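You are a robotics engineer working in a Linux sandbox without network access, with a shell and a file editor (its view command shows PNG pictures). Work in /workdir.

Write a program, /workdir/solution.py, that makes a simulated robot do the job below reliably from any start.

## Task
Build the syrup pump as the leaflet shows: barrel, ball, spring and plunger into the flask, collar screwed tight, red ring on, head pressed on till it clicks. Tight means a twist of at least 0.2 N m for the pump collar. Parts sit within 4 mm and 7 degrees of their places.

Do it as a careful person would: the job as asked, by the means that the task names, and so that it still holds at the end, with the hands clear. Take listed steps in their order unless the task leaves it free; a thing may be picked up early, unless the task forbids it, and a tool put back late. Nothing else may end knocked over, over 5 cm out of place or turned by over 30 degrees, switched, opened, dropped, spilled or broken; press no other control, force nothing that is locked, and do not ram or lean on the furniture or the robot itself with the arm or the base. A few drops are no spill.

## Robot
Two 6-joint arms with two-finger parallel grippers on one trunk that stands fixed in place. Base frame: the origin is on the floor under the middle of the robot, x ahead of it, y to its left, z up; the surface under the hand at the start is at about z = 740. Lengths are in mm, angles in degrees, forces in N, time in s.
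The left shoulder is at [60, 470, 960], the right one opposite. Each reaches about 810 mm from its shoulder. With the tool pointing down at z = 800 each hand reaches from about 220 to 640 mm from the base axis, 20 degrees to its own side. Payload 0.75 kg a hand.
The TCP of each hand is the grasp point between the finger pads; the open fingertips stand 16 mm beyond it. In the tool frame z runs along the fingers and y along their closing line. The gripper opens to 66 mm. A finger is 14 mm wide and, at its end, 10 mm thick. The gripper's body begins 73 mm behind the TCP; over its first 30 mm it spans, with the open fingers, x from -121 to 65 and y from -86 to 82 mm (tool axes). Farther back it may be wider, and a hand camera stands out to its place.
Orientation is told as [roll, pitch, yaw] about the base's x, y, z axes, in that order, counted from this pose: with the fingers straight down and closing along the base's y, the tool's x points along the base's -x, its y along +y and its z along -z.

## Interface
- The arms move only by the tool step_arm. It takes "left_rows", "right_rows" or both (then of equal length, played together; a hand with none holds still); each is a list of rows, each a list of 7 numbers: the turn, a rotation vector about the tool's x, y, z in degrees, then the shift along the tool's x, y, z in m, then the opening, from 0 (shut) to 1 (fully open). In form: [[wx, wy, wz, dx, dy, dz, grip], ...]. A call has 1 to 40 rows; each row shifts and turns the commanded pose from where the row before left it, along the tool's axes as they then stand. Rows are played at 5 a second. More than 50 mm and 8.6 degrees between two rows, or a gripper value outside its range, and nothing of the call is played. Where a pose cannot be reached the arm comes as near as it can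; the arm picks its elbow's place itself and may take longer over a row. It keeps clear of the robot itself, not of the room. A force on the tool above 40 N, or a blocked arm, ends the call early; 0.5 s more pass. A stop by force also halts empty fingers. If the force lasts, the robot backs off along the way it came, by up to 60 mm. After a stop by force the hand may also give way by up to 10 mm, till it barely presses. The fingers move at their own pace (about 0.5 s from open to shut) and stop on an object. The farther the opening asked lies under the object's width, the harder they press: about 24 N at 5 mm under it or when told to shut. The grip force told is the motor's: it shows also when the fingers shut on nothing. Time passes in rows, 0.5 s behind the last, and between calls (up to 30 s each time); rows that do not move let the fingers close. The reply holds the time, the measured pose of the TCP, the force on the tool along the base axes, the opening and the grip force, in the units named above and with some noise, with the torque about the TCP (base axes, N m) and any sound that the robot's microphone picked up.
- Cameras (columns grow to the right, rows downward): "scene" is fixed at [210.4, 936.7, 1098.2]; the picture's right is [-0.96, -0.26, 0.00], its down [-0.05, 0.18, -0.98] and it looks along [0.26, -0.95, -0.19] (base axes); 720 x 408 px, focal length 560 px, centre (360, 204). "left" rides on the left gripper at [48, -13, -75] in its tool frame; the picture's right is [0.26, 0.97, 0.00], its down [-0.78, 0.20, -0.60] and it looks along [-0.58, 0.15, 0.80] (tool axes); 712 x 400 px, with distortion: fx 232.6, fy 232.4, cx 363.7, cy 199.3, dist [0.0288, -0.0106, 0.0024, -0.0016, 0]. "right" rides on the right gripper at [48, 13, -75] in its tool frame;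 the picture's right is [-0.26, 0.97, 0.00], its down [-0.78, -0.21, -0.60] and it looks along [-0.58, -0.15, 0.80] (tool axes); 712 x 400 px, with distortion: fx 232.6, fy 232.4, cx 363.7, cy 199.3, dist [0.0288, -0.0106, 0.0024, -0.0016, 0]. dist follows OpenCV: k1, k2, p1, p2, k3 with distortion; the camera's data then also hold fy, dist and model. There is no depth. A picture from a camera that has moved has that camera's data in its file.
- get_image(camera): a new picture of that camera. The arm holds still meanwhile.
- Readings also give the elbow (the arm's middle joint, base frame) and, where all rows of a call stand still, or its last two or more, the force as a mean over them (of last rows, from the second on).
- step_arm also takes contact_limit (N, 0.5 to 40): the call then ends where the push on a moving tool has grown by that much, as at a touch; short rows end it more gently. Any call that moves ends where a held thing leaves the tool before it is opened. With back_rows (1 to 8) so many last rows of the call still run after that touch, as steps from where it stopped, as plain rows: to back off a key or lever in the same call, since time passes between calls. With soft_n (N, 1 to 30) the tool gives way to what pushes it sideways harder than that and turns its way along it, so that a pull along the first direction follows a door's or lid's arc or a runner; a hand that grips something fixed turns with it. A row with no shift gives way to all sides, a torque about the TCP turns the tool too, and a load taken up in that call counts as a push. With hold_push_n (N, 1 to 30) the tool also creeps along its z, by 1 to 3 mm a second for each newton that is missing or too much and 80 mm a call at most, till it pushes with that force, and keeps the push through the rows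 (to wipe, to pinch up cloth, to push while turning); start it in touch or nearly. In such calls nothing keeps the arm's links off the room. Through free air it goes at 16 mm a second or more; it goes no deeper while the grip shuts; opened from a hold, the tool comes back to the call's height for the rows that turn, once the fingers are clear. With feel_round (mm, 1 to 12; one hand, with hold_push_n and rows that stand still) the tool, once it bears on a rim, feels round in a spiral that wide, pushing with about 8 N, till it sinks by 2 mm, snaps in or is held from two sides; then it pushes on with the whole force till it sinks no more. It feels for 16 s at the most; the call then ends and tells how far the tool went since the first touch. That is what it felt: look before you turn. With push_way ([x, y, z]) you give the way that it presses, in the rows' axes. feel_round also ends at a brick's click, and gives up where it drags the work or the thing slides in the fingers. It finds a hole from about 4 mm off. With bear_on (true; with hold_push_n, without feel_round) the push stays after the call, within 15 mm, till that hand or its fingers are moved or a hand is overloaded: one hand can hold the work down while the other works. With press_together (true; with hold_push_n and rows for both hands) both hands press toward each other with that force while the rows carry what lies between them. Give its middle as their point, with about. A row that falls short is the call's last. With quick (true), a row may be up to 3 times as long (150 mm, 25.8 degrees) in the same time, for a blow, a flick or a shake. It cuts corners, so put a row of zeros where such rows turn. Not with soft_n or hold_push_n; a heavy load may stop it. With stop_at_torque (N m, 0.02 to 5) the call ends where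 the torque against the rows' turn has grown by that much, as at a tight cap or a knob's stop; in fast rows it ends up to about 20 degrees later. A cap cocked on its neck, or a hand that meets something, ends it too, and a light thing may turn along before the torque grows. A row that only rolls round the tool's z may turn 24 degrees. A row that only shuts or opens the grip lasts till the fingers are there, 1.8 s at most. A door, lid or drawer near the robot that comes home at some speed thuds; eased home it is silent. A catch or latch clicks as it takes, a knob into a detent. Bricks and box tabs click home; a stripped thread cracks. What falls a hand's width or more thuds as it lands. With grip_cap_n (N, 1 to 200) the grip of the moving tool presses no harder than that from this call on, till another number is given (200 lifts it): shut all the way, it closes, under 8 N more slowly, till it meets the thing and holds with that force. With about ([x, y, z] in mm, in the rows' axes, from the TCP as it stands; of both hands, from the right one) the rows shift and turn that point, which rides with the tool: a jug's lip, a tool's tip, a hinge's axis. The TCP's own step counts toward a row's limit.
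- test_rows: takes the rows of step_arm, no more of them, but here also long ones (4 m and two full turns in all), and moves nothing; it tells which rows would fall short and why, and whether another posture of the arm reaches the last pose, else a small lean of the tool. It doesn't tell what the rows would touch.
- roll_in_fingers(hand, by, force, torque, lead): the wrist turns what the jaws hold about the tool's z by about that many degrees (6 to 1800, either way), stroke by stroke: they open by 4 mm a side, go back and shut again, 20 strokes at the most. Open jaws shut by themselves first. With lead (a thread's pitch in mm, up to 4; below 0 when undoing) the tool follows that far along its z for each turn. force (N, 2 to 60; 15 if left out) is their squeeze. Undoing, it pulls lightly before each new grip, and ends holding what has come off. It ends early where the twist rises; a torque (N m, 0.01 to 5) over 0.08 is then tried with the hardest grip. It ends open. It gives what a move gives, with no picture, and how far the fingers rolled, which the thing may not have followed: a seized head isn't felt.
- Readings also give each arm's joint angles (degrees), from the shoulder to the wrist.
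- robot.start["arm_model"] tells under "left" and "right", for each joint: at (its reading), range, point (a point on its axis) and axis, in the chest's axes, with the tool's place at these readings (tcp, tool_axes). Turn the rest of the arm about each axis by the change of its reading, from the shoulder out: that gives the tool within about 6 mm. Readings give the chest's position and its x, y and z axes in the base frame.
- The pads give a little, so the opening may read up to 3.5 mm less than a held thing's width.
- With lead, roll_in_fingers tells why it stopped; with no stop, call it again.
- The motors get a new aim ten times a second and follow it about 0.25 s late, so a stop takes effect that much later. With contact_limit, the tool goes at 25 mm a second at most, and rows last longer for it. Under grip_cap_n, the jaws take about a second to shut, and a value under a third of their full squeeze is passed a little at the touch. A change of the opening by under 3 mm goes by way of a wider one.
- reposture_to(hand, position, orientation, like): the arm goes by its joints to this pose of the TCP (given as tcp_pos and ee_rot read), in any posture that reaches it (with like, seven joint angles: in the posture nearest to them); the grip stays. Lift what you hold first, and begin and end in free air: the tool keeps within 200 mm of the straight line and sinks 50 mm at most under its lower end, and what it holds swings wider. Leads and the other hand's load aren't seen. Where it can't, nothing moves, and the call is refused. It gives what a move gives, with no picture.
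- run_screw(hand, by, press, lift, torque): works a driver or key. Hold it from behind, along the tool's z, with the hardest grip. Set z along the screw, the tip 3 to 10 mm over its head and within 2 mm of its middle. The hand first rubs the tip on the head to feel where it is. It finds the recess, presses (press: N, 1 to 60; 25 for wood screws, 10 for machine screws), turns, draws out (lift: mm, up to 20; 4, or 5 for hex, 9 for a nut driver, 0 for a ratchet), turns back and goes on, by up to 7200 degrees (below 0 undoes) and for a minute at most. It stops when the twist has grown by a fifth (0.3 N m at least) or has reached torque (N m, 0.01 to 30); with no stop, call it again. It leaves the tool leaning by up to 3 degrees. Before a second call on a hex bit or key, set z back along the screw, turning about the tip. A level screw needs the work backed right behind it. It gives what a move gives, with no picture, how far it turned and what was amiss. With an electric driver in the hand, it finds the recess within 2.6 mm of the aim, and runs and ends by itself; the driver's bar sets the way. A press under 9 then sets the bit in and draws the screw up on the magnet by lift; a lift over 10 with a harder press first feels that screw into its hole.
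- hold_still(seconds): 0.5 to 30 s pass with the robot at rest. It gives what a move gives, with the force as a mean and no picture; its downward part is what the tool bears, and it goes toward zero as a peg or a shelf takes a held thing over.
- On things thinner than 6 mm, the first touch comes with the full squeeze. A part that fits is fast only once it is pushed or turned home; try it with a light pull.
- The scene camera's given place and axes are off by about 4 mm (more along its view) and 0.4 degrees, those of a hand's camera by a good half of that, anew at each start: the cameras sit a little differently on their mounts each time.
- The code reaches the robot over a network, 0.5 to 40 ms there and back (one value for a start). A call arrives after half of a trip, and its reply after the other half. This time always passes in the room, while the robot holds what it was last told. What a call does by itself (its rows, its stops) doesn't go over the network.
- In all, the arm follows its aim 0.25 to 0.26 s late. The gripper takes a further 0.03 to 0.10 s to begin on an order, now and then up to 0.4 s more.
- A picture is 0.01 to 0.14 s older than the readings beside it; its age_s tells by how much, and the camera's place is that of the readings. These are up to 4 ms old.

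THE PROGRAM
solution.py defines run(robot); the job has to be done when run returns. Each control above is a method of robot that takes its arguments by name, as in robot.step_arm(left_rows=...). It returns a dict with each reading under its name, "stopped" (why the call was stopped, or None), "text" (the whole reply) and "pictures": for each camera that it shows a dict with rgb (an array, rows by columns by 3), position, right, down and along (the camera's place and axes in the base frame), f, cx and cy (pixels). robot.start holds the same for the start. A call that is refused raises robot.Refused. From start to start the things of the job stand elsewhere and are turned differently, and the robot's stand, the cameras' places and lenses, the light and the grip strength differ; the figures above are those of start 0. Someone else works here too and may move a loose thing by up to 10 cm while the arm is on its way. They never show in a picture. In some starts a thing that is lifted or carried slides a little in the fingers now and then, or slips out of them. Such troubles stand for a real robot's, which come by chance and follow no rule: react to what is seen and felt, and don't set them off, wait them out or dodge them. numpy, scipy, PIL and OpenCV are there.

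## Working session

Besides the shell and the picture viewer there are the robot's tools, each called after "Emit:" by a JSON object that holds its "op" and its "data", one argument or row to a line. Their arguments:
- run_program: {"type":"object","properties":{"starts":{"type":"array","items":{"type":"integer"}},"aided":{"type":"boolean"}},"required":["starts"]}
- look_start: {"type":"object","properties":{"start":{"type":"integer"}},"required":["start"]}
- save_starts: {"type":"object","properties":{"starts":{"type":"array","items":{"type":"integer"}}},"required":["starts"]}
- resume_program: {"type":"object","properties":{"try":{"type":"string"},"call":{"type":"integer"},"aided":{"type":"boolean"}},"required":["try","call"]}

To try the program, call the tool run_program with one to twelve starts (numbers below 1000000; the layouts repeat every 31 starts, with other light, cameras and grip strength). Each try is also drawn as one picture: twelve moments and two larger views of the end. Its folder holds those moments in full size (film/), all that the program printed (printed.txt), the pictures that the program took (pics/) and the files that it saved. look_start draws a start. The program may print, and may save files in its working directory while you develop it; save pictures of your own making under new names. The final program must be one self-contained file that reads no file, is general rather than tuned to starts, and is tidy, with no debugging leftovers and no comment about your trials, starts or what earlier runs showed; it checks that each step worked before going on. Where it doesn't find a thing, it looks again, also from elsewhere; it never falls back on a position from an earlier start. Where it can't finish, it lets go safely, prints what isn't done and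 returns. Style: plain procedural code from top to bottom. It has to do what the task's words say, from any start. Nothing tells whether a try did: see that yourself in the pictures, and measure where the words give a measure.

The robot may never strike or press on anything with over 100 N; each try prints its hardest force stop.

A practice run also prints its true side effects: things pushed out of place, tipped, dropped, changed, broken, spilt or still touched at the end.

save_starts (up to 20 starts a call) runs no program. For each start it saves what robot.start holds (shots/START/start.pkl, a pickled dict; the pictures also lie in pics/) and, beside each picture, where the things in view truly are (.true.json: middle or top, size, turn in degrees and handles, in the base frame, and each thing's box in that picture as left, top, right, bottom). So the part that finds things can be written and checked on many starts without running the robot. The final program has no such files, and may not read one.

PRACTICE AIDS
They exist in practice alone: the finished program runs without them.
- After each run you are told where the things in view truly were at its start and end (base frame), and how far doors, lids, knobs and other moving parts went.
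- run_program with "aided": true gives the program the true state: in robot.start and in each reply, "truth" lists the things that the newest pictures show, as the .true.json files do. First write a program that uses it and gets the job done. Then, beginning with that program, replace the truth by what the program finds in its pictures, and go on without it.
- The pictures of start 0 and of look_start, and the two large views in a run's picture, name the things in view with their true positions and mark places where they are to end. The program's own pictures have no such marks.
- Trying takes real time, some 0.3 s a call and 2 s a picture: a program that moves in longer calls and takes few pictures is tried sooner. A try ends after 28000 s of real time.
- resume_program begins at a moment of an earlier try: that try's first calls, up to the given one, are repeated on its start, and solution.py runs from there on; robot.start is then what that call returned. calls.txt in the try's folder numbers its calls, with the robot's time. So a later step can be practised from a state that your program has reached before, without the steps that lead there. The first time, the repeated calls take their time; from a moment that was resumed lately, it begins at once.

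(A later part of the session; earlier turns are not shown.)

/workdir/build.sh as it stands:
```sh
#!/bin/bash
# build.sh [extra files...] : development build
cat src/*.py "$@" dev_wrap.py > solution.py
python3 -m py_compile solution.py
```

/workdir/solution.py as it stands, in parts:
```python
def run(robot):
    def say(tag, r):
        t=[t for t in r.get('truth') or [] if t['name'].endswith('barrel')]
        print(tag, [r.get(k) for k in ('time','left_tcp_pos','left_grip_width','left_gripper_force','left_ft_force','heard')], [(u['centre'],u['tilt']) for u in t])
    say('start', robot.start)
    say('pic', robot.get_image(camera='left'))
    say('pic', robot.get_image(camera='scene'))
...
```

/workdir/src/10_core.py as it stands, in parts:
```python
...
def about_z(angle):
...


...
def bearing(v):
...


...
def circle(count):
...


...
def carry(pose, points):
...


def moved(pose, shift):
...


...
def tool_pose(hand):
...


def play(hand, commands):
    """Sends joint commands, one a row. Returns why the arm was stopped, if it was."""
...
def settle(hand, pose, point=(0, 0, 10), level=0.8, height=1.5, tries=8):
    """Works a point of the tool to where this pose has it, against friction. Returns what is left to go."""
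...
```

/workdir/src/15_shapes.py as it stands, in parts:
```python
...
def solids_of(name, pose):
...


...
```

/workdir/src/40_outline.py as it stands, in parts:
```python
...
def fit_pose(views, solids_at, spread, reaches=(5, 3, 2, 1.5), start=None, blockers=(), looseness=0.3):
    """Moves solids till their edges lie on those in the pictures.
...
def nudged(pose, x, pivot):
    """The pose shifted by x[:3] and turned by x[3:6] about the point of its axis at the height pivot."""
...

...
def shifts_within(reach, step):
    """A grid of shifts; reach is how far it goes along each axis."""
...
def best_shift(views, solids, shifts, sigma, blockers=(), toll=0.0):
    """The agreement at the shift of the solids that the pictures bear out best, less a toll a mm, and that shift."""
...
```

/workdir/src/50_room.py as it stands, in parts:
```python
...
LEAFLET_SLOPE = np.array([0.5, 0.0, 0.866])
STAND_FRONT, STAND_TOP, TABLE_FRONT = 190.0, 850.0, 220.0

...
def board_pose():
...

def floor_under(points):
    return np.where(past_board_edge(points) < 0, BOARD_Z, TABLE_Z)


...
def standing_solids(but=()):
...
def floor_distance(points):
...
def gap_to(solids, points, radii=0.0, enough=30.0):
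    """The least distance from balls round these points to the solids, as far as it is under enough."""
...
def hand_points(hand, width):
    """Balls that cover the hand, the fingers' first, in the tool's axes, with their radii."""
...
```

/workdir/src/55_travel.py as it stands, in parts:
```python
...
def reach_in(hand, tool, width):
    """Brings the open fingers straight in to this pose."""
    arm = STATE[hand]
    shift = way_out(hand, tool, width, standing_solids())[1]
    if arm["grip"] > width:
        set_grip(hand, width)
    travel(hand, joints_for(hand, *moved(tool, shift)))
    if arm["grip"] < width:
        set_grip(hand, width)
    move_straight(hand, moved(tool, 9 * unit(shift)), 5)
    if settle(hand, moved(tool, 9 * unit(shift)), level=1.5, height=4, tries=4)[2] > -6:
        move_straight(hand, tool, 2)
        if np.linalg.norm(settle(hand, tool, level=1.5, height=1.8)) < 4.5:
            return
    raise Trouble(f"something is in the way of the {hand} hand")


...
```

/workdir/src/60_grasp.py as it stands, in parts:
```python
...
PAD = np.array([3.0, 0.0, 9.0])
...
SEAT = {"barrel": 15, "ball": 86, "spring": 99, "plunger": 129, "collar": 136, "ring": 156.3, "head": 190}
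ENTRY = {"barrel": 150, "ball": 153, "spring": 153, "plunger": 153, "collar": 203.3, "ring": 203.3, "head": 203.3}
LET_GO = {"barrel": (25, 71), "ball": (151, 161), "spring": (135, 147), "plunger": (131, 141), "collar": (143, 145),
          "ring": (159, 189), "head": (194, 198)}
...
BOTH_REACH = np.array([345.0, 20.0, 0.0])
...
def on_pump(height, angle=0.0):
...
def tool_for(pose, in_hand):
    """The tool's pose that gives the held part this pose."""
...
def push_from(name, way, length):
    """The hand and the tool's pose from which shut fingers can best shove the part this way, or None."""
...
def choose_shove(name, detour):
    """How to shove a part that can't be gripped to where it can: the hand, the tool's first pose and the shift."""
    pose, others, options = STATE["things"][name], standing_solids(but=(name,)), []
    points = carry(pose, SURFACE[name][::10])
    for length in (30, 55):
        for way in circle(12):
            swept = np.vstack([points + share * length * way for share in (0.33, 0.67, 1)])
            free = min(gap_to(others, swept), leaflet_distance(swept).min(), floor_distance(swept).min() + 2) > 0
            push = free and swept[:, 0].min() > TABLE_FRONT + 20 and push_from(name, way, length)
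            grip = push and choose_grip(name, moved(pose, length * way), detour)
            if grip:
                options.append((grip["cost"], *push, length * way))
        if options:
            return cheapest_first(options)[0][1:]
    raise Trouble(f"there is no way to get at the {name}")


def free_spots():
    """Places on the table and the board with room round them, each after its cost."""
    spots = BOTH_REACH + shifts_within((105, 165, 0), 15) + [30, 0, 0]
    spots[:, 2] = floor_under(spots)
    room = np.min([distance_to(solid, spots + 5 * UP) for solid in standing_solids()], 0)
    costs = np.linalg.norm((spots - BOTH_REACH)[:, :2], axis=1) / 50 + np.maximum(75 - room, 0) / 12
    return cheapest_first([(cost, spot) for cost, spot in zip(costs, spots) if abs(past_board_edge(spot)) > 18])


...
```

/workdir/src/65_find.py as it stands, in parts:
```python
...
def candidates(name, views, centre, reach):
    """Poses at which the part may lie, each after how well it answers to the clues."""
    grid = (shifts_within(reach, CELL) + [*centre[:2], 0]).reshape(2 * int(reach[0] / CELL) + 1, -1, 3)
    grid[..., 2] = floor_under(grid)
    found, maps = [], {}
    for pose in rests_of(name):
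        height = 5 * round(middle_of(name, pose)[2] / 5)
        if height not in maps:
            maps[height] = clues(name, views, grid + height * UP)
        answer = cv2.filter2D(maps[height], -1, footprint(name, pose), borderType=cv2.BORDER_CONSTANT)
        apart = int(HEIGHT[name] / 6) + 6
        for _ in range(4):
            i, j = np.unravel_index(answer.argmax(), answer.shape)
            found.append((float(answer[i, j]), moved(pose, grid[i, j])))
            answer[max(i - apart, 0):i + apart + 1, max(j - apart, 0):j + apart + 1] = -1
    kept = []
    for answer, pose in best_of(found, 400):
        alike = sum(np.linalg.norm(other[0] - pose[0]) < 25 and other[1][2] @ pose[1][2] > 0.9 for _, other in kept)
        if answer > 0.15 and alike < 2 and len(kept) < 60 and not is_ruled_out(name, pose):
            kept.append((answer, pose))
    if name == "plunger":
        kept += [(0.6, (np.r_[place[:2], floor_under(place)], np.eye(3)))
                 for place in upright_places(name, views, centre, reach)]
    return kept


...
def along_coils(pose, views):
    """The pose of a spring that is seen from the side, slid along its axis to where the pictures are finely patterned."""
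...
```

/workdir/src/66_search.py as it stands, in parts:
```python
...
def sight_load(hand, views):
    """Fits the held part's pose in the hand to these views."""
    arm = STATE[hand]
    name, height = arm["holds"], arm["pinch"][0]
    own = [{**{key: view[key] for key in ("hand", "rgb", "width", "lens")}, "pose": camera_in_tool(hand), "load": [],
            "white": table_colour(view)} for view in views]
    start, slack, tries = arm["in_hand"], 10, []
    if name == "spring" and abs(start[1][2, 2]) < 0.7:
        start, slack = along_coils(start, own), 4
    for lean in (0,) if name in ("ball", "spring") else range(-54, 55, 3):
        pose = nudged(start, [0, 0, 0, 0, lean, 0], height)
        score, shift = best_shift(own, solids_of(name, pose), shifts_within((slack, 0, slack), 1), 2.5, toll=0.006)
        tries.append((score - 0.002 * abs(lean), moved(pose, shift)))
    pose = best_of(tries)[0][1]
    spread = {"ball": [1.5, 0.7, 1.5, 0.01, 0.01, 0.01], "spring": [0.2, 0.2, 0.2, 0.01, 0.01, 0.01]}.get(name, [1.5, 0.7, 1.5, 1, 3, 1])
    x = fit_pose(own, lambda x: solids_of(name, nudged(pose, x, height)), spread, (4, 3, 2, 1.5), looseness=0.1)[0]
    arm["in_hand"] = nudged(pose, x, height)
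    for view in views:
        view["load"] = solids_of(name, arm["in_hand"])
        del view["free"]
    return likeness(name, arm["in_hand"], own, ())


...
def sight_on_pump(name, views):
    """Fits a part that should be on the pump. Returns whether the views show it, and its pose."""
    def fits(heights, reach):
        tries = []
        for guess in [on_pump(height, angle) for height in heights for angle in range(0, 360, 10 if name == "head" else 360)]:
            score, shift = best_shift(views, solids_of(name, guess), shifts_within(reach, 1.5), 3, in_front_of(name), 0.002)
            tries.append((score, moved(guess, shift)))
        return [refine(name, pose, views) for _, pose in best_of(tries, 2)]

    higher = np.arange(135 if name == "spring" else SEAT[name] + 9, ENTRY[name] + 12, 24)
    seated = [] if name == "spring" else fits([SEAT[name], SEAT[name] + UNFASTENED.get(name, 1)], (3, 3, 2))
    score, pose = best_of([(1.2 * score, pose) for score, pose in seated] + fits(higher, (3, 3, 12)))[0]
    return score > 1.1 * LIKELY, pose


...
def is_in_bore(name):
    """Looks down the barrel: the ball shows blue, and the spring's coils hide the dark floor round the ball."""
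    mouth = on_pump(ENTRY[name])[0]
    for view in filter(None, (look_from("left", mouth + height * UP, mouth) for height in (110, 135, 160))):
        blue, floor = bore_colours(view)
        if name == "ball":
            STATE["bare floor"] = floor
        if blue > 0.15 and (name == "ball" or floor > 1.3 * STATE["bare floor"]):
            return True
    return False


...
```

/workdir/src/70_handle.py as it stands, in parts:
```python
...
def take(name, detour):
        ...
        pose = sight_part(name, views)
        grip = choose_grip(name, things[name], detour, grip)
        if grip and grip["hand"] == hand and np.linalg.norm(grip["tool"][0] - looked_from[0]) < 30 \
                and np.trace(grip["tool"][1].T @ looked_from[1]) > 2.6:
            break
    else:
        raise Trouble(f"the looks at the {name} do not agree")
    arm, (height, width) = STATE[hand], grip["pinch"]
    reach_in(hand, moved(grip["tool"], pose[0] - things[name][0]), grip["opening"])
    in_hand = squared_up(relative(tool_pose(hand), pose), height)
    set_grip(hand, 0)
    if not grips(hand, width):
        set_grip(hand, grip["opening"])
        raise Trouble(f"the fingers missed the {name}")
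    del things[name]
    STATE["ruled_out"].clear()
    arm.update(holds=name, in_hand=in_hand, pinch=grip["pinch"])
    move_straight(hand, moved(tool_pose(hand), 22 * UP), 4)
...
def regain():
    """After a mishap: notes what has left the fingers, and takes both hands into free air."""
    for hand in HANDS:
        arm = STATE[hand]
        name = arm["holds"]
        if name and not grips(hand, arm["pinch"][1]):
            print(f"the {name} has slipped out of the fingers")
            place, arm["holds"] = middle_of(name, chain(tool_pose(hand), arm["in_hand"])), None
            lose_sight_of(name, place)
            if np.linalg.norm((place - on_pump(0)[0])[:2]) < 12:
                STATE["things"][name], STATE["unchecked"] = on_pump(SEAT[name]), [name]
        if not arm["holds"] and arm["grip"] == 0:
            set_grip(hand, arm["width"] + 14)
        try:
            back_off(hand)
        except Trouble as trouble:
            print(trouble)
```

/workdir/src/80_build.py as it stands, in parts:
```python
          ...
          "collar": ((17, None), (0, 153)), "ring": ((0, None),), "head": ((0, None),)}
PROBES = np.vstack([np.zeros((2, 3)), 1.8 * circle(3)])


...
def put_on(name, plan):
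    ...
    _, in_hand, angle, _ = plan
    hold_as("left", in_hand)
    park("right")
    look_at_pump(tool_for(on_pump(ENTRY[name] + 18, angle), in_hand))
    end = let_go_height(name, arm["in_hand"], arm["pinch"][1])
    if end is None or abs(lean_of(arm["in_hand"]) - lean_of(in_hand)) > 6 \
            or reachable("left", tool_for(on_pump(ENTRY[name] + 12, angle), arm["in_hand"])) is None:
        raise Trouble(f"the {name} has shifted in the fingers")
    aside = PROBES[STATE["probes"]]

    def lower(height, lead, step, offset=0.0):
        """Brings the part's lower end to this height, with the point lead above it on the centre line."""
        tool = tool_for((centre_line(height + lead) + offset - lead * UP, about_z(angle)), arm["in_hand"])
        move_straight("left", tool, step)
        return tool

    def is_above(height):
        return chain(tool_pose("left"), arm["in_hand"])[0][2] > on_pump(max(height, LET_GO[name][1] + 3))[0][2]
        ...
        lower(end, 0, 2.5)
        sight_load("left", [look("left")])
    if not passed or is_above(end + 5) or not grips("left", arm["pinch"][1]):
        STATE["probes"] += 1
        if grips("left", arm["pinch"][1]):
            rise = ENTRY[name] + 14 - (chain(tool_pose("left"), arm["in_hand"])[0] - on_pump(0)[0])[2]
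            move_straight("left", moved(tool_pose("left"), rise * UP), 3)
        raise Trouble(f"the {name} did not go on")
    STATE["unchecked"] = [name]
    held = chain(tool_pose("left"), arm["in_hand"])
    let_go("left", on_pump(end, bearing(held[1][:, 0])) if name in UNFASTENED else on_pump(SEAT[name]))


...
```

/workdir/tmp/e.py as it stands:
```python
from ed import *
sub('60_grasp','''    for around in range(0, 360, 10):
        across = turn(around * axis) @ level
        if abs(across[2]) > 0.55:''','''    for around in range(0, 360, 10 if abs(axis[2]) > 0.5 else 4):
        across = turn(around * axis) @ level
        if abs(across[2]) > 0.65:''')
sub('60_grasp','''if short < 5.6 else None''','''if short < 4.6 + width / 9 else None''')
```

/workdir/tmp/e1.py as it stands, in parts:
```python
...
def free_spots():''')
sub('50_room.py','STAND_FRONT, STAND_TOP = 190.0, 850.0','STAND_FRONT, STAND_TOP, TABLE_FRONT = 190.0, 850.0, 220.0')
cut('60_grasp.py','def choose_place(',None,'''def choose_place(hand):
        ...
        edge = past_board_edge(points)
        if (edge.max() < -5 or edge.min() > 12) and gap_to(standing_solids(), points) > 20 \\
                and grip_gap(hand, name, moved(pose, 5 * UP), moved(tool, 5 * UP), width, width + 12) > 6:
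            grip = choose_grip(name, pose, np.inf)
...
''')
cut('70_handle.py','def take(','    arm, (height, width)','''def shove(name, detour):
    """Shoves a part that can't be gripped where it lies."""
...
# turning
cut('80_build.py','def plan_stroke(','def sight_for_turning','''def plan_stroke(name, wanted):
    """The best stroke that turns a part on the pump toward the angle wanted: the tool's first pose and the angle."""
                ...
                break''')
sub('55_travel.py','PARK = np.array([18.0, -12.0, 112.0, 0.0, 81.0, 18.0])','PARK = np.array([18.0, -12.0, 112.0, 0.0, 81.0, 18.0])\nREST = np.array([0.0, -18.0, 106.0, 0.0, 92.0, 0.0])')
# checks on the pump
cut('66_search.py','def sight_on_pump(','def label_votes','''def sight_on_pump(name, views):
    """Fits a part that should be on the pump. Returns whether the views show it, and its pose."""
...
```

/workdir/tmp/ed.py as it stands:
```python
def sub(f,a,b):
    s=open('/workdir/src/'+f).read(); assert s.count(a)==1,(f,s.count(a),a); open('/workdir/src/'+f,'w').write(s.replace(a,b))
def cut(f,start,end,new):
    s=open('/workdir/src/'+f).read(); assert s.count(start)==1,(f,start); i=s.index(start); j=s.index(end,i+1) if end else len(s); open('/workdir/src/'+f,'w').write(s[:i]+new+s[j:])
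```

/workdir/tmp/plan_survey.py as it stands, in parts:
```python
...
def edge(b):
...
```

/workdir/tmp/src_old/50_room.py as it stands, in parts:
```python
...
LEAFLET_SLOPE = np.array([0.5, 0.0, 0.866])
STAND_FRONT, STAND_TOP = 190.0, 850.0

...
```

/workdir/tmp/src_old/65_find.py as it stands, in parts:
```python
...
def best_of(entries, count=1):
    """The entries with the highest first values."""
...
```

```bash
cd /workdir/tmp; sed -i "s/'60_grasp'/'60_grasp.py'/" e.py; python3 e.py; cd ..; ./py tmp/l23.py | head -70
```

```text
[595.76   9.45 747.2 ] [ 0.48 -0.88  0.07]
      (108, 23.5, 0) 9.5 tilt 32 lean -91 yz 0.53 [ 33.  68.  38.  -6.  46. 101.] ('own12o', np.float64(0.9998047793686045)) gg 9.7 onward 6.3 [ 3.   -0.   14.95]
      (108, 23.5, 0) 8.8 tilt 32 lean -86 yz 0.53 [31. 68. 39.  2. 44. 93.] ('own12o', np.float64(0.5050617711819836)) gg 7.1 onward 6.1 [ 3.   -0.   14.44]
      (108, 23.5, 0) 9.3 tilt 32 lean -81 yz 0.53 [29. 68. 39. 11. 44. 85.] ('own12o', np.float64(0.5140895090807014)) gg 4.8 onward 6.4 [ 3.   -0.   14.82]
      (108, 23.5, 0) 10.0 tilt 33 lean -76 yz 0.53 [27. 69. 37. 20. 46. 77.] ('own12o', np.float64(0.5221200458478883)) gg 3.4 onward 6.7 [ 3.   -0.   15.19]
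      (108, 23.5, 0) 9.0 tilt 36 lean -85 yz 0.59 [31. 64. 47.  2. 35. 93.] ('own12o', np.float64(0.48383749722944813)) gg 0.0 onward 6.1 [ 3.   -0.   15.76]
      (108, 23.5, 0) 9.6 tilt 36 lean -80 yz 0.59 [29. 64. 47. 13. 35. 82.] ('things', np.float64(-2.054111626452233)) gg 0.0 onward 6.4 [ 3.   -0.   16.15]
      (108, 23.5, 0) 10.2 tilt 33 lean 76 yz -0.53 [  28.   68.   38.   20.   45. -102.] ('own12o', np.float64(0.45197034056315744)) gg 3.8 onward 6.7 [ 3.    0.   15.46]
      (108, 23.5, 0) 9.4 tilt 32 lean 81 yz -0.53 [ 30.  68.  39.  11.  44. -94.] ('own12o', np.float64(0.4451053250732624)) gg 5.7 onward 6.4 [ 3.    0.   14.95]
      (108, 23.5, 0) 8.7 tilt 32 lean 86 yz -0.53 [ 32.  68.  38.   2.  44. -86.] ('own12o', np.float64(0.4367570098892717)) gg 8.3 onward 6.1 [ 3.    0.   14.44]
      (108, 23.5, 0) 9.4 tilt 32 lean 91 yz -0.53 [ 33.  69.  37.  -7.  46. -78.] ('own12o', np.float64(0.926692994533612)) gg 9.6 onward 6.3 [ 3.    0.   14.82]
      (108, 23.5, 0) 9.0 tilt 36 lean 85 yz -0.59 [ 32.  64.  47.   2.  35. -86.] ('own12o', np.float64(0.4042288135209091)) gg 0.0 onward 6.1 [ 3.    0.   15.76]
      (108, 23.5, 0) 9.6 tilt 36 lean 90 yz -0.59 [ 33.  65.  46.  -9.  37. -75.] ('own12o', np.float64(0.981271911960528)) gg 6.3 onward 6.3 [ 3.    0.   16.15]
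      (122, 23.5, 0.5) 10.4 tilt 33 lean -96 yz 0.53 [ 33.  69.  36. -13.  47. 106.] ('own12o', np.float64(0.3234844903096139)) gg 11.6 onward 6.6 [ 3.   -0.   14.34]
      (122, 23.5, 0.5) 9.6 tilt 32 lean -91 yz 0.53 [31. 68. 38. -5. 45. 99.] ('own12o', np.float64(0.33390634421511933)) gg 9.3 onward 6.3 [ 3.   -0.   13.85]
      (122, 23.5, 0.5) 8.9 tilt 32 lean -86 yz 0.53 [30. 68. 39.  3. 44. 91.] ('own12o', np.float64(-0.1085418483009164)) gg 7.1 onward 6.1 [ 3.   -0.   13.34]
      (122, 23.5, 0.5) 9.4 tilt 32 lean -81 yz 0.53 [28. 68. 39. 12. 44. 83.] ('own12o', np.float64(-0.09643973795664174)) gg 6.1 onward 6.4 [ 3.   -0.   13.72]
      (122, 23.5, 0.5) 10.1 tilt 33 lean -76 yz 0.53 [26. 69. 37. 21. 46. 76.] ('own12o', np.float64(-0.08504728364599679)) gg 4.6 onward 6.7 [ 3.   -0.   14.08]
      (122, 23.5, 0.5) 11.6 tilt 39 lean -100 yz 0.59 [ 35.  67.  43. -25.  42. 119.] ('own12o', np.float64(0.2781329119267397)) gg 5.6 onward 6.9 [ 3.   -0.   16.13]
      (122, 23.5, 0.5) 10.7 tilt 37 lean -95 yz 0.59 [ 33.  65.  46. -17.  38. 111.] ('own12o', np.float64(0.2823530306550417)) gg 4.4 onward 6.6 [ 3.   -0.   15.63]
      (122, 23.5, 0.5) 9.9 tilt 36 lean -90 yz 0.59 [ 31.  64.  47.  -7.  36. 102.] ('own12o', np.float64(0.2890653999047679)) gg 2.2 onward 6.3 [ 3.   -0.   15.13]
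      (122, 23.5, 0.5) 9.1 tilt 36 lean -85 yz 0.59 [30. 64. 48.  4. 35. 91.] ('own12o', np.float64(-0.24081702736931732)) gg 0.0 onward 6.1 [ 3.   -0.   14.61]
      (122, 23.5, 0.5) 9.7 tilt 36 lean -80 yz 0.59 [28. 64. 47. 15. 35. 80.] ('own12o', np.float64(-0.23174799149726688)) gg 0.0 onward 6.4 [ 3.   -0.   14.99]
      (122, 23.5, 0.5) 10.4 tilt 37 lean -75 yz 0.59 [26. 65. 46. 25. 38. 70.] ('things', np.float64(-2.3353288834415267)) gg 0.0 onward 6.7 [ 3.   -0.   15.37]
      (122, 23.5, 0.5) 11.2 tilt 39 lean -70 yz 0.59 [24. 67. 44. 33. 41. 62.] ('own12o', np.float64(-0.21665856324226063)) gg 0.0 onward 7.1 [ 3.   -0.   15.73]
      (122, 23.5, 0.5) 12.1 tilt 40 lean -65 yz 0.59 [22. 69. 40. 40. 46. 57.] ('things', np.float64(-2.109213600188127)) gg 0.0 onward 7.4 [ 3.   -0.   16.09]
      (122, 23.5, 0.5) 9.6 tilt 40 lean -85 yz 0.64 [30. 62. 54.  4. 27. 90.] ('things', np.float64(-6.99861705342412)) gg 0.0 onward 6.1 [ 3.   -0.   15.93]
      (122, 23.5, 0.5) 10.3 tilt 33 lean 76 yz -0.53 [  27.   68.   38.   20.   46. -104.] ('own12o', np.float64(-0.14785988376718961)) gg 5.6 onward 6.7 [ 3.    0.   14.34]
      (122, 23.5, 0.5) 9.5 tilt 32 lean 81 yz -0.53 [ 28.  68.  39.  12.  44. -96.] ('own12o', np.float64(-0.15809475101070802)) gg 5.7 onward 6.4 [ 3.    0.   13.85]
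      (122, 23.5, 0.5) 8.8 tilt 32 lean 86 yz -0.53 [ 30.  68.  39.   3.  44. -88.] ('own12o', np.float64(-0.16945485969994678)) gg 7.1 onward 6.1 [ 3.    0.   13.34]
      (122, 23.5, 0.5) 9.4 tilt 32 lean 91 yz -0.53 [ 32.  68.  38.  -6.  45. -80.] ('own12o', np.float64(0.267484142369792)) gg 8.7 onward 6.3 [ 3.    0.   13.72]
      (122, 23.5, 0.5) 11.6 tilt 39 lean 70 yz -0.59 [  25.   66.   45.   33.   41. -117.] ('own12o', np.float64(-0.2929381758618579)) gg 0.0 onward 7.1 [ 3.    0.   16.13]
      (122, 23.5, 0.5) 10.7 tilt 37 lean 75 yz -0.59 [  26.   65.   47.   24.   37. -109.] ('own12o', np.float64(-0.2982676676048204)) gg 0.0 onward 6.7 [ 3.    0.   15.63]
      (122, 23.5, 0.5) 9.9 tilt 36 lean 80 yz -0.59 [ 28.  64.  48.  14.  35. -99.] ('own12o', np.float64(-0.3050230225416506)) gg 0.0 onward 6.4 [ 3.    0.   15.13]
      (122, 23.5, 0.5) 9.1 tilt 36 lean 85 yz -0.59 [ 30.  64.  48.   3.  35. -88.] ('own12o', np.float64(-0.313268881888737)) gg 0.0 onward 6.1 [ 3.    0.   14.61]
      (122, 23.5, 0.5) 9.7 tilt 36 lean 90 yz -0.59 [ 32.  65.  47.  -8.  36. -78.] ('own12o', np.float64(0.2112410308219559)) gg 1.7 onward 6.3 [ 3.    0.   14.99]
      (122, 23.5, 0.5) 10.4 tilt 37 lean 95 yz -0.59 [ 34.  66.  45. -18.  39. -68.] ('own12o', np.float64(0.20403621675326278)) gg 3.7 onward 6.6 [ 3.    0.   15.37]
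      (122, 23.5, 0.5) 11.3 tilt 39 lean 100 yz -0.59 [ 36.  67.  42. -25.  43. -61.] ('own12o', np.float64(0.19853977102581055)) gg 2.6 onward 6.9 [ 3.    0.   15.73]
      (122, 23.5, 0.5) 9.6 tilt 40 lean 85 yz -0.64 [ 30.  62.  54.   3.  27. -89.] ('things', np.float64(-6.998746379940464)) gg 0.0 onward 6.1 [ 3.    0.   15.93]
      (88, 23.5, 1) 10.4 tilt 32 lean -86 yz 0.53 [33. 68. 38.  1. 45. 96.] ('own12o', np.float64(1.4897153075510676)) gg 10.2 onward 6.1 [ 3.   -0.   16.01]
      (88, 23.5, 1) 10.3 tilt 32 lean 86 yz -0.53 [ 34.  69.  37.   1.  45. -83.] ('own12o', np.float64(1.4126648625288762)) gg 0.0 onward 6.1 [ 3.    0.   16.01]
[596.19   9.8  746.29] [ 0.47 -0.88  0.08]
      (108, 23.5, 0) 9.3 tilt 32 lean -90 yz 0.53 [ 33.  69.  37.  -6.  46. 101.] ('own12o', np.float64(0.6306981119409123)) gg 9.8 onward 6.2 [ 3.   -0.   14.34]
      (108, 23.5, 0) 8.6 tilt 32 lean -85 yz 0.53 [31. 68. 38.  3. 44. 93.] ('own12o', np.float64(0.11525818867277593)) gg 7.2 onward 6.1 [ 3.   -0.   13.82]
      (108, 23.5, 0) 9.1 tilt 32 lean -80 yz 0.53 [29. 68. 38. 11. 44. 85.] ('own12o', np.float64(0.12821056656299135)) gg 4.9 onward 6.4 [ 3.  -0.  14.2]
      (108, 23.5, 0) 9.8 tilt 33 lean -75 yz 0.53 [27. 69. 37. 20. 46. 77.] ('own12o', np.float64(0.1400793571591077)) gg 3.6 onward 6.8 [ 3.   -0.   14.57]
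      (108, 23.5, 0) 10.5 tilt 37 lean -94 yz 0.59 [ 35.  66.  45. -18.  39. 112.] ('own12o', np.float64(0.6794934369424013)) gg 6.0 onward 6.5 [ 3.   -0.   16.14]
      (108, 23.5, 0) 9.6 tilt 36 lean -89 yz 0.59 [ 33.  65.  47.  -8.  36. 103.] ('own12o', np.float64(0.6061595781321998)) gg 2.6 onward 6.2 [ 3.   -0.   15.63]
      (108, 23.5, 0) 8.8 tilt 36 lean -84 yz 0.59 [31. 64. 47.  2. 35. 93.] ('own12o', np.float64(0.02288882534126735)) gg 0.0 onward 6.1 [ 3.   -0.   15.11]
      (108, 23.5, 0) 9.4 tilt 36 lean -79 yz 0.59 [29. 64. 47. 13. 35. 82.] ('own12o', np.float64(0.03143671119778979)) gg 0.0 onward 6.5 [ 3.  -0.  15.5]
      (108, 23.5, 0) 10.1 tilt 37 lean -74 yz 0.59 [27. 65. 46. 24. 37. 72.] ('things', np.float64(-2.2654237974623292)) gg 0.0 onward 6.8 [ 3.   -0.   15.88]
      (108, 23.5, 0) 10.0 tilt 33 lean 75 yz -0.53 [  28.   68.   38.   20.   46. -102.] ('own12o', np.float64(0.06154881101921994)) gg 3.8 onward 6.8 [ 3.    0.   14.83]
      (108, 23.5, 0) 9.2 tilt 32 lean 80 yz -0.53 [ 30.  68.  39.  11.  44. -94.] ('own12o', np.float64(0.05103983698354675)) gg 5.8 onward 6.4 [ 3.    0.   14.34]
      (108, 23.5, 0) 8.5 tilt 32 lean 85 yz -0.53 [ 32.  68.  38.   2.  45. -86.] ('own12o', np.float64(0.03890903211526364)) gg 8.4 onward 6.1 [ 3.    0.   13.82]
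      (108, 23.5, 0) 9.2 tilt 32 lean 90 yz -0.53 [ 33.  69.  37.  -6.  46. -78.] ('own12o', np.float64(0.5473600024502989)) gg 9.6 onward 6.2 [ 3.   0.  14.2]
      (108, 23.5, 0) 10.3 tilt 37 lean 74 yz -0.59 [  28.   65.   47.   23.   37. -107.] ('things', np.float64(-2.9923175861701736)) gg 0.0 onward 6.8 [ 3.    0.   16.14]
      (108, 23.5, 0) 9.5 tilt 36 lean 79 yz -0.59 [ 30.  64.  47.  13.  35. -97.] ('own12o', np.float64(-0.05960122002411339)) gg 0.0 onward 6.5 [ 3.    0.   15.63]
      (108, 23.5, 0) 8.8 tilt 36 lean 84 yz -0.59 [ 32.  64.  47.   2.  35. -86.] ('own12o', np.float64(-0.06726221152602996)) gg 0.0 onward 6.1 [ 3.    0.   15.11]
      (108, 23.5, 0) 9.4 tilt 36 lean 89 yz -0.59 [ 33.  65.  46.  -9.  37. -76.] ('own12o', np.float64(0.5095280097206167)) gg 6.6 onward 6.2 [ 3.   0.  15.5]
      (108, 23.5, 0) 10.2 tilt 37 lean 94 yz -0.59 [ 35.  66.  44. -18.  40. -67.] ('own12o', np.float64(0.5812856140106835)) gg 0.0 onward 6.5 [ 3.    0.   15.88]
      (122, 23.5, 0.5) 10.1 tilt 33 lean -95 yz 0.53 [ 33.  69.  36. -13.  47. 106.] ('own12o', np.float64(-0.09313007997891098)) gg 11.6 onward 6.6 [ 3.  -0.  13.5]
      (122, 23.5, 0.5) 9.3 tilt 32 lean -90 yz 0.53 [31. 68. 38. -5. 45. 99.] ('own12o', np.float64(-0.11509648097663217)) gg 9.4 onward 6.2 [ 3.   -0.   13.02]
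      (122, 23.5, 0.5) 8.6 tilt 32 lean -85 yz 0.53 [30. 68. 39.  4. 44. 91.] ('own12o', np.float64(-0.5545069741426474)) gg 7.2 onward 6.1 [ 3.   -0.   12.51]
      (122, 23.5, 0.5) 9.2 tilt 32 lean -80 yz 0.53 [28. 68. 38. 12. 45. 83.] ('own12o', np.float64(-0.5384142025678429)) gg 6.2 onward 6.4 [ 3.   -0.   12.89]
      (122, 23.5, 0.5) 9.9 tilt 33 lean -75 yz 0.53 [26. 69. 37. 21. 46. 76.] ('own12o', np.float64(-0.5229764885473625)) gg 4.6 onward 6.8 [ 3.   -0.   13.23]
      (122, 23.5, 0.5) 12.4 tilt 40 lean -104 yz 0.59 [ 37.  69.  39. -31.  47. 124.] ('own12o', np.float64(-0.22849607443164466)) gg 2.7 onward 7.2 [ 3.   -0.   15.71]
      (122, 23.5, 0.5) 11.3 tilt 38 lean -99 yz 0.59 [ 35.  67.  43. -25.  42. 118.] ('own12o', np.float64(-0.22172639781942038)) gg 5.7 onward 6.9 [ 3.   -0.   15.23]
      (122, 23.5, 0.5) 10.4 tilt 37 lean -94 yz 0.59 [ 33.  65.  46. -17.  38. 111.] ('own12o', np.float64(-0.21217756240910823)) gg 4.5 onward 6.5 [ 3.   -0.   14.74]
      (122, 23.5, 0.5) 9.6 tilt 36 lean -89 yz 0.59 [ 31.  64.  47.  -7.  36. 101.] ('own12o', np.float64(-0.2708156404421125)) gg 2.2 onward 6.2 [ 3.   -0.   14.25]
      (122, 23.5, 0.5) 8.9 tilt 36 lean -84 yz 0.59 [30. 64. 47.  4. 35. 90.] ('own12o', np.float64(-0.7805081526529971)) gg 0.0 onward 6.1 [ 3.   -0.   13.74]Traceback (most recent call last):
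  File "/workdir/tmp/l23.py", line 11, in <module>
    print('      %s %.1f tilt %.0f lean %.0f yz %.2f'%(p,c,angle_between(t[1][:,2],-UP),lean_of(ih),t[1][2,1]),q.round(),r,'gg %.1f'%grip_gap(h,n,T[n],t,p[1],p[1]+9),'onward %.1f'%cost_onward(h,n,ih,p[1],6),carry(ih,(0,0,p[0])))
    ~~~~~^^^^^^^^^^^^^^^^^^^^^^^^^^^^^^^^^^^^^^^^^^^^^^^^^^^^^^^^^^^^^^^^^^^^^^^^^^^^^^^^^^^^^^^^^^^^^^^^^^^^^^^^^^^^^^^^^^^^^^^^^^^^^^^^^^^^^^^^^^^^^^^^^^^^^^^^^^^^^^^^^^^^^^^^^^^^^^^^^^^^^^^^^^^^^^^^^^^^^^^^^^^^^^^^^^^^^^^^^^^
BrokenPipeError: [Errno 32] Broken pipe
```

```bash
cd /workdir/tmp; cat > e.py <<'E'
from ed import *
sub('50_room.py','STAND_FRONT, STAND_TOP, TABLE_FRONT = 190.0, 850.0, 220.0','STAND_FRONT, STAND_TOP = 190.0, 850.0')
sub('50_room.py','''def floor_under(points):''','''def sure_corner():
    """The table's own edges aren't known, but it reaches at least as far to the front and right as the board."""
    return carry(board_pose(), np.c_[BOARD_HALF * [[-1, -1], [-1, 1], [1, -1]], np.zeros(3)]).min(0)


def overhang(points):
    """How far the points may lie beyond the table's edge."""
    return (sure_corner() - points)[..., :2].max(-1)


def floor_under(points):''')
sub('60_grasp.py','''            push = free and swept[:, 0].min() > TABLE_FRONT + 20 and push_from(name, way, length)''',
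'''            push = free and overhang(swept).max() < max(overhang(points).max(), -10) and push_from(name, way, length)''')
sub('60_grasp.py','''    spots = BOTH_REACH + shifts_within((105, 165, 0), 15) + [30, 0, 0]
''','''    spots = shifts_within((105, 180, 0), 15) + [max(sure_corner()[0], 240) + 135, BOTH_REACH[1], 0]
''')
sub('60_grasp.py','''        if (edge.max() < -5 or edge.min() > 12) and gap_to(standing_solids(), points) > 20 \\
''','''        if (edge.max() < -5 or edge.min() > 12) and overhang(points).max() < -8 and gap_to(standing_solids(), points) > 20 \\
''')
sub('60_grasp.py','"spring": (135, 147)','"spring": (135, 145)')
sub('65_find.py','''        apart = int(HEIGHT[name] / 6) + 6
''','''        answer[grid[..., 0] < sure_corner()[0] - 45] = -1
        apart = int(HEIGHT[name] / 6) + 6
''')
sub('55_travel.py','''        if np.linalg.norm(settle(hand, tool, level=1.5, height=1.8)) < 4.5:
            return''','''        miss = settle(hand, tool, level=1.5, height=1.8)
        tips = floor_distance(carry(tool_pose(hand), hand_points(hand, width)[0])).min()
        if np.hypot(*miss[:2]) < 3.5 and abs(miss[2]) < (6.5 if tips < 5 else 4.5):
            return''')
sub('70_handle.py','''    reach_in(hand, moved(grip["tool"], pose[0] - things[name][0]), grip["opening"])
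''','''    reach_in(hand, moved(grip["tool"], np.maximum(pose[0] - things[name][0], [-np.inf, -np.inf, -2])), grip["opening"])
''')
sub('70_handle.py','''                STATE["things"][name], STATE["unchecked"] = on_pump(SEAT[name]), [name]''','''                STATE["things"][name], STATE["unchecked"], STATE["slipped"] = on_pump(SEAT[name]), [name], True''')
sub('80_build.py','''    STATE["unchecked"] = [name]
    held = chain''','''    STATE["unchecked"], STATE["slipped"] = [name], False
    held = chain''')
sub('66_search.py','''floor > 1.3 * STATE["bare floor"]''','''floor > (1.25 if STATE["slipped"] else 1.03) * STATE["bare floor"]''')
sub('66_search.py','''np.arange(135 if name == "spring"''','''np.arange(150 if name == "spring"''')
cut('66_search.py','''    start, slack, tries = arm["in_hand"], 10, []''','''    arm["in_hand"] = nudged(pose, x, height)''','''    start, slack, spread, leans = arm["in_hand"], (10, 0, 10), [1.5, 0.7, 1.5, 1, 3, 1], range(-54, 55, 3)
    if name == "ball":
        slack, spread, leans = (5, 0, 0), [1.5, 0.7, 0.01, 0.01, 0.01, 0.01], [0]
    elif name == "spring":
        spread, leans = [0.2, 0.2, 0.01, 0.01, 0.01, 0.01], [0]
        if abs(start[1][2, 2]) < 0.7:
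            start, slack = along_coils(start, own), (3, 0, 0)
    tries = []
    for lean in leans:
        pose = nudged(start, [0, 0, 0, 0, lean, 0], height)
        score, shift = best_shift(own, solids_of(name, pose), shifts_within(slack, 1), 2.5, toll=0.006)
        tries.append((score - (0.002 if name == "barrel" else 0.005) * abs(lean), moved(pose, shift)))
    pose = best_of(tries)[0][1]
    x = fit_pose(own, lambda x: solids_of(name, nudged(pose, x, height)), spread, (4, 3, 2, 1.5), looseness=0.1)[0]
''')
sub('80_build.py','''PROBES = np.vstack([np.zeros((2, 3)), 1.8 * circle(3)])
''','''
# Offsets for one try after another, along and across the camera's line of sight, as shares of a part's play.
PROBES = np.array([[0, 0, 0], [0.4, 0, 0], [1, 0, 0], [-1, 0, 0], [0, 1, 0], [0, -1, 0]])
''')
sub('80_build.py','''    aside = PROBES[STATE["probes"]]
''','''    line_of_sight = tool_for(on_pump(0, angle), in_hand)[1] @ (PAD - LEFT_CAMERA_PLACE)
    aside = about_z(bearing(line_of_sight)) @ PROBES[STATE["probes"]] * (3 if name == "spring" else 1.8)
''')
E
python3 e.py; cd ..; python3 tmp/undef.py; (./py tmp/plan.py '[31,33,35,37,39,41,43,45,47,49,51,53,55,57,59,61]' > tmp/p1.txt 2>&1 &  ./py tmp/plan.py '[32,34,36,38,40,42,44,46,48,50,52,54,56,58,60]' > tmp/p2.txt 2>&1; wait); sort tmp/p1.txt tmp/p2.txt
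```

```text
L00 | bar lc5g18 l104 | bal lc2g30 l-12 | spr rc6g30 lc1g30 l-5 | plu lc6g30 l-35 | col rc6g30 lc1g27 l-10 S-320 | rin lc3g30 l-10 | hea SHOVEr[26. 15.]t14 rc14g11 lc1g30 l-10 (6s) 15s
L01 | bar rc9g11 lc2g22 l86 (7s)| bal rc8g16 lc2g23 l0 | spr rc6g30 lc0g30 l0 | plu rc6g30 lc0g30 l0 | col lc2g19 l-5 S-310 | rin lc1g19 l-0 | hea rc6g30 lc0g30 l0  17s
L02 | bar lc3g12 l71 | bal lc7g17 l0 | spr lc2g23 l-10 | plu lc4g30 l-30 | col rc7g16 lc0g30 l0 S-320 | rin lc4g13 l20 | hea lc0g22 l0  7s
L03 | bar lc15g27 lc2g24 l86 | bal rc10g7 lc1g30 l0 | spr lc4g19 l-25 | plu rc10g30 lc0g30 l0 | col lc1g30 l-5 S-310 | rin lc5g30 l-20 | hea lc6g30 l-35  14s
L04 | bar rc6g30 lc1g17 l86 (6s)| bal rc9g11 lc3g30 l0 | spr rc11g15 [-1.  0.  0.]lc7g13 l90 (6s)| plu rc6g29 lc0g24 l0 | col rc8g25 lc0g14 l0 S-310 | rin lc2g28 l0 | hea rc6g30 lc1g29 l0  22s
L05 | bar lc9g4 l101 | bal lc2g22 l0 | spr rc6g30 lc0g30 l0 | plu lc7g30 l-40 | col rc6g25 lc0g30 l0 S-320 | rin lc2g19 l-0 | hea rc7g30 lc0g30 l0  11s
L06 | bar lc5g6 l81 | bal lc3g19 l0 | spr rc7g15 lc1g30 l-5 | plu lc7g30 l-40 | col rc6g21 lc1g30 l-5 S-320 | rin lc9g4 l17 | hea rc6g14 lc1g30 l-10  15s
L07 | bar rc12g13 lc3g27 l71 (7s)| bal lc4g12 l0 | spr lc12g9 l100 | plu lc4g30 l-30 | col lc4g21 l-20 S-310 | rin lc1g21 l0 | hea lc0g30 l0  13s
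L08 | bar rc6g30 lc1g21 l86 | bal lc3g15 l0 | spr lc3g14 l-15 | plu lc4g30 l-30 | col rc6g14 lc0g16 l0 S-320 | rin lc1g30 l0 | hea lc2g30 l-15  9s
L09 | bar rc10g14 lc5g30 l81 (13s)| bal rc10g7 lc2g17 l0 | spr rc6g28 lc1g30 l-5 | plu rc7g30 lc0g30 l0 | col rc8g30 lc0g18 l0 S-310 | rin lc6g8 l5 | hea rc11g19 lc0g24 l0  27s
L10 | bar lc6g22 l106 | bal lc3g18 l0 | spr rc13g15 [-1.  0.  0.]lc5g30 l90 | plu lc5g30 l-30 | col rc9g15 lc0g30 l0 S-310 | rin lc1g15 l0 | hea lc1g30 l-10  12s
L11 | bar lc6g9 l93 | bal rc7g19 lc2g12 l0 | spr lc2g30 l-15 | plu rc7g30 lc0g30 l0 | col lc3g30 l-20 S-320 | rin lc2g16 l0 | hea rc10g23 lc1g30 l-5  13s
L12 | bar lc6g24 l107 | bal lc5g25 l0 | spr lc4g15 l-25 | plu lc4g30 l-30 | col rc8g15 lc0g18 l0 S-310 | rin lc1g20 l0 | hea lc0g30 l-0  7s
L13 | bar lc1g23 l87 | bal lc5g27 l0 | spr lc3g30 l-20 | plu lc5g30 l-30 | col rc6g17 lc0g30 l0 S-310 | rin lc2g13 l5 | hea rc6g30 lc0g30 l0  7s
L14 | bar rc15g30 lc2g24 l76 (7s)| bal lc7g13 l0 | spr rc10g16 [-1.  0.  0.]lc5g20 l90 | plu lc5g30 l-30 | col lc0g16 l0 S-310 | rin lc1g30 l0 | hea rc6g30 lc0g23 l0  16s
L15 | bar lc2g30 l77 | bal lc1g30 l0 | spr lc5g18 l-25 | plu lc5g30 l-30 | col rc6g29 lc0g19 l0 S-320 | rin lc1g17 l0 | hea rc15g22 lc0g30 l0  7s
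L16 | bar rc7g21 lc2g16 l81 | bal lc5g30 l0 | spr rc6g16 lc0g26 l0 | plu rc6g30 lc0g30 l0 | col rc6g16 lc0g25 l0 S-320 | rin lc3g19 l-10 | hea lc2g30 l-15  11s
L17 | bar rc6g30 lc1g22 l86 | bal lc1g14 l0 | spr rc10g18 [-1.  0.  0.]lc5g22 l90 | plu lc5g30 l-30 | col lc0g16 l0 S-320 | rin lc1g23 l0 | hea lc5g14 l-25  12s
L18 | bar lc5g21 l106 | bal rc8g14 lc1g30 l0 | spr lc5g28 l-25 | plu lc7g30 l-40 | col rc6g16 lc0g30 l0 S-310 | rin lc1g15 l0 | hea rc24g21 [ 0.   1.  -0.1]lc7g30 l97  13s
L19 | bar rc9g22 lc3g15 l81 | bal rc7g30 lc4g30 l0 | spr rc6g30 lc2g30 l-20 | plu rc6g30 lc1g29 l-10 | col lc0g19 l0 S-320 | rin lc6g12 l-20 | hea rc6g30 lc0g25 l0  18s
L20 | bar rc10g19 lc1g30 l86 (7s)| bal rc7g18 lc2g30 l0 | spr rc6g30 lc1g30 l-5 | plu rc7g30 lc0g30 l0 | col rc14g9 lc0g15 l0 S-310 | rin lc1g19 l0 | hea lc8g16 l-40  16s
L21 | bar rc7g30 lc2g15 l86 (7s)| bal rc7g17 lc1g19 l0 | spr rc6g30 lc0g20 l0 | plu rc6g30 lc0g21 l0 | col rc9g30 lc0g19 l0 S-310 | rin lc3g28 l-10 | hea lc2g16 l-15  16s
L22 | bar rc10g24 lc8g22 l106 (9s)| bal rc7g17 lc2g15 l0 | spr rc9g13 lc0g27 l0 | plu rc6g30 lc0g30 l0 | col rc6g17 lc0g20 l0 S-310 | rin lc1g30 l0 | hea rc14g22 lc0g30 l0  20s
L23 | bar rc19g9 lc1g22 l86 | bal rc8g12 lc1g26 l0 | spr lc6g19 l-30 | plu rc7g30 lc0g30 l0 | col lc4g15 l-20 S-310 | rin lc1g19 l0 | hea rc9g8 lc0g28 l0  14s
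L24 | bar rc17g20 lc1g19 l86 | bal lc5g19 l0 | spr lc3g15 l-20 | plu lc3g30 l-25 | col rc7g19 lc0g30 l0 S-310 | rin lc1g17 l0 | hea lc1g20 l-10  9s
L25 | bar rc9g30 lc2g13 l86 (7s)| bal lc2g18 l0 | spr lc3g25 l-20 | plu lc7g30 l-40 | col rc6g30 lc0g30 l0 S-320 | rin lc1g30 l0 | hea lc9g12 l75  12s
L26 | bar rc7g17 lc3g17 l86 | bal rc9g12 lc1g20 l0 | spr rc6g30 lc0g14 l0 | plu rc6g30 lc0g30 l0 | col lc0g15 l-0 S-310 | rin lc1g30 l0 | hea rc6g30 lc0g25 l0  15s
L27 | bar lc4g30 l87 | bal rc7g30 lc2g13 l0 | spr rc23g2 [-1.  0.  0.]lc5g25 l90 | plu rc6g30 lc0g30 l0 | col rc9g16 lc0g15 l0 S-320 | rin lc1g28 l0 | hea lc0g18 l-0  14s
L28 | bar rc6g30 lc3g13 l86 | bal lc4g30 l0 | spr rc6g14 lc0g26 l0 | plu rc6g30 lc0g30 l0 | col lc0g14 l-0 S-310 | rin lc1g18 l0 | hea lc1g30 l-10  10s
L29 | bar lc7g30 l72 | bal rc15g4 lc1g30 l0 | spr lc5g17 l-25 | plu rc10g30 lc0g30 l0 | col rc7g15 lc0g30 l0 S-310 | rin lc2g30 l-5 | hea lc0g30 l0  9s
L30 | bar lc11g15 lc3g19 l106 (6s)| bal lc8g14 l0 | spr rc6g20 lc1g30 l-5 | plu rc12g30 lc0g30 l0 | col lc4g30 l-25 S-310 | rin lc13g6 l35 | hea rc6g30 lc1g30 l-5  14s
```

```bash
cd /workdir; ./build.sh; python3 -c "import ast;ast.parse(open('solution.py').read())"
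```

```text
(no output)
```

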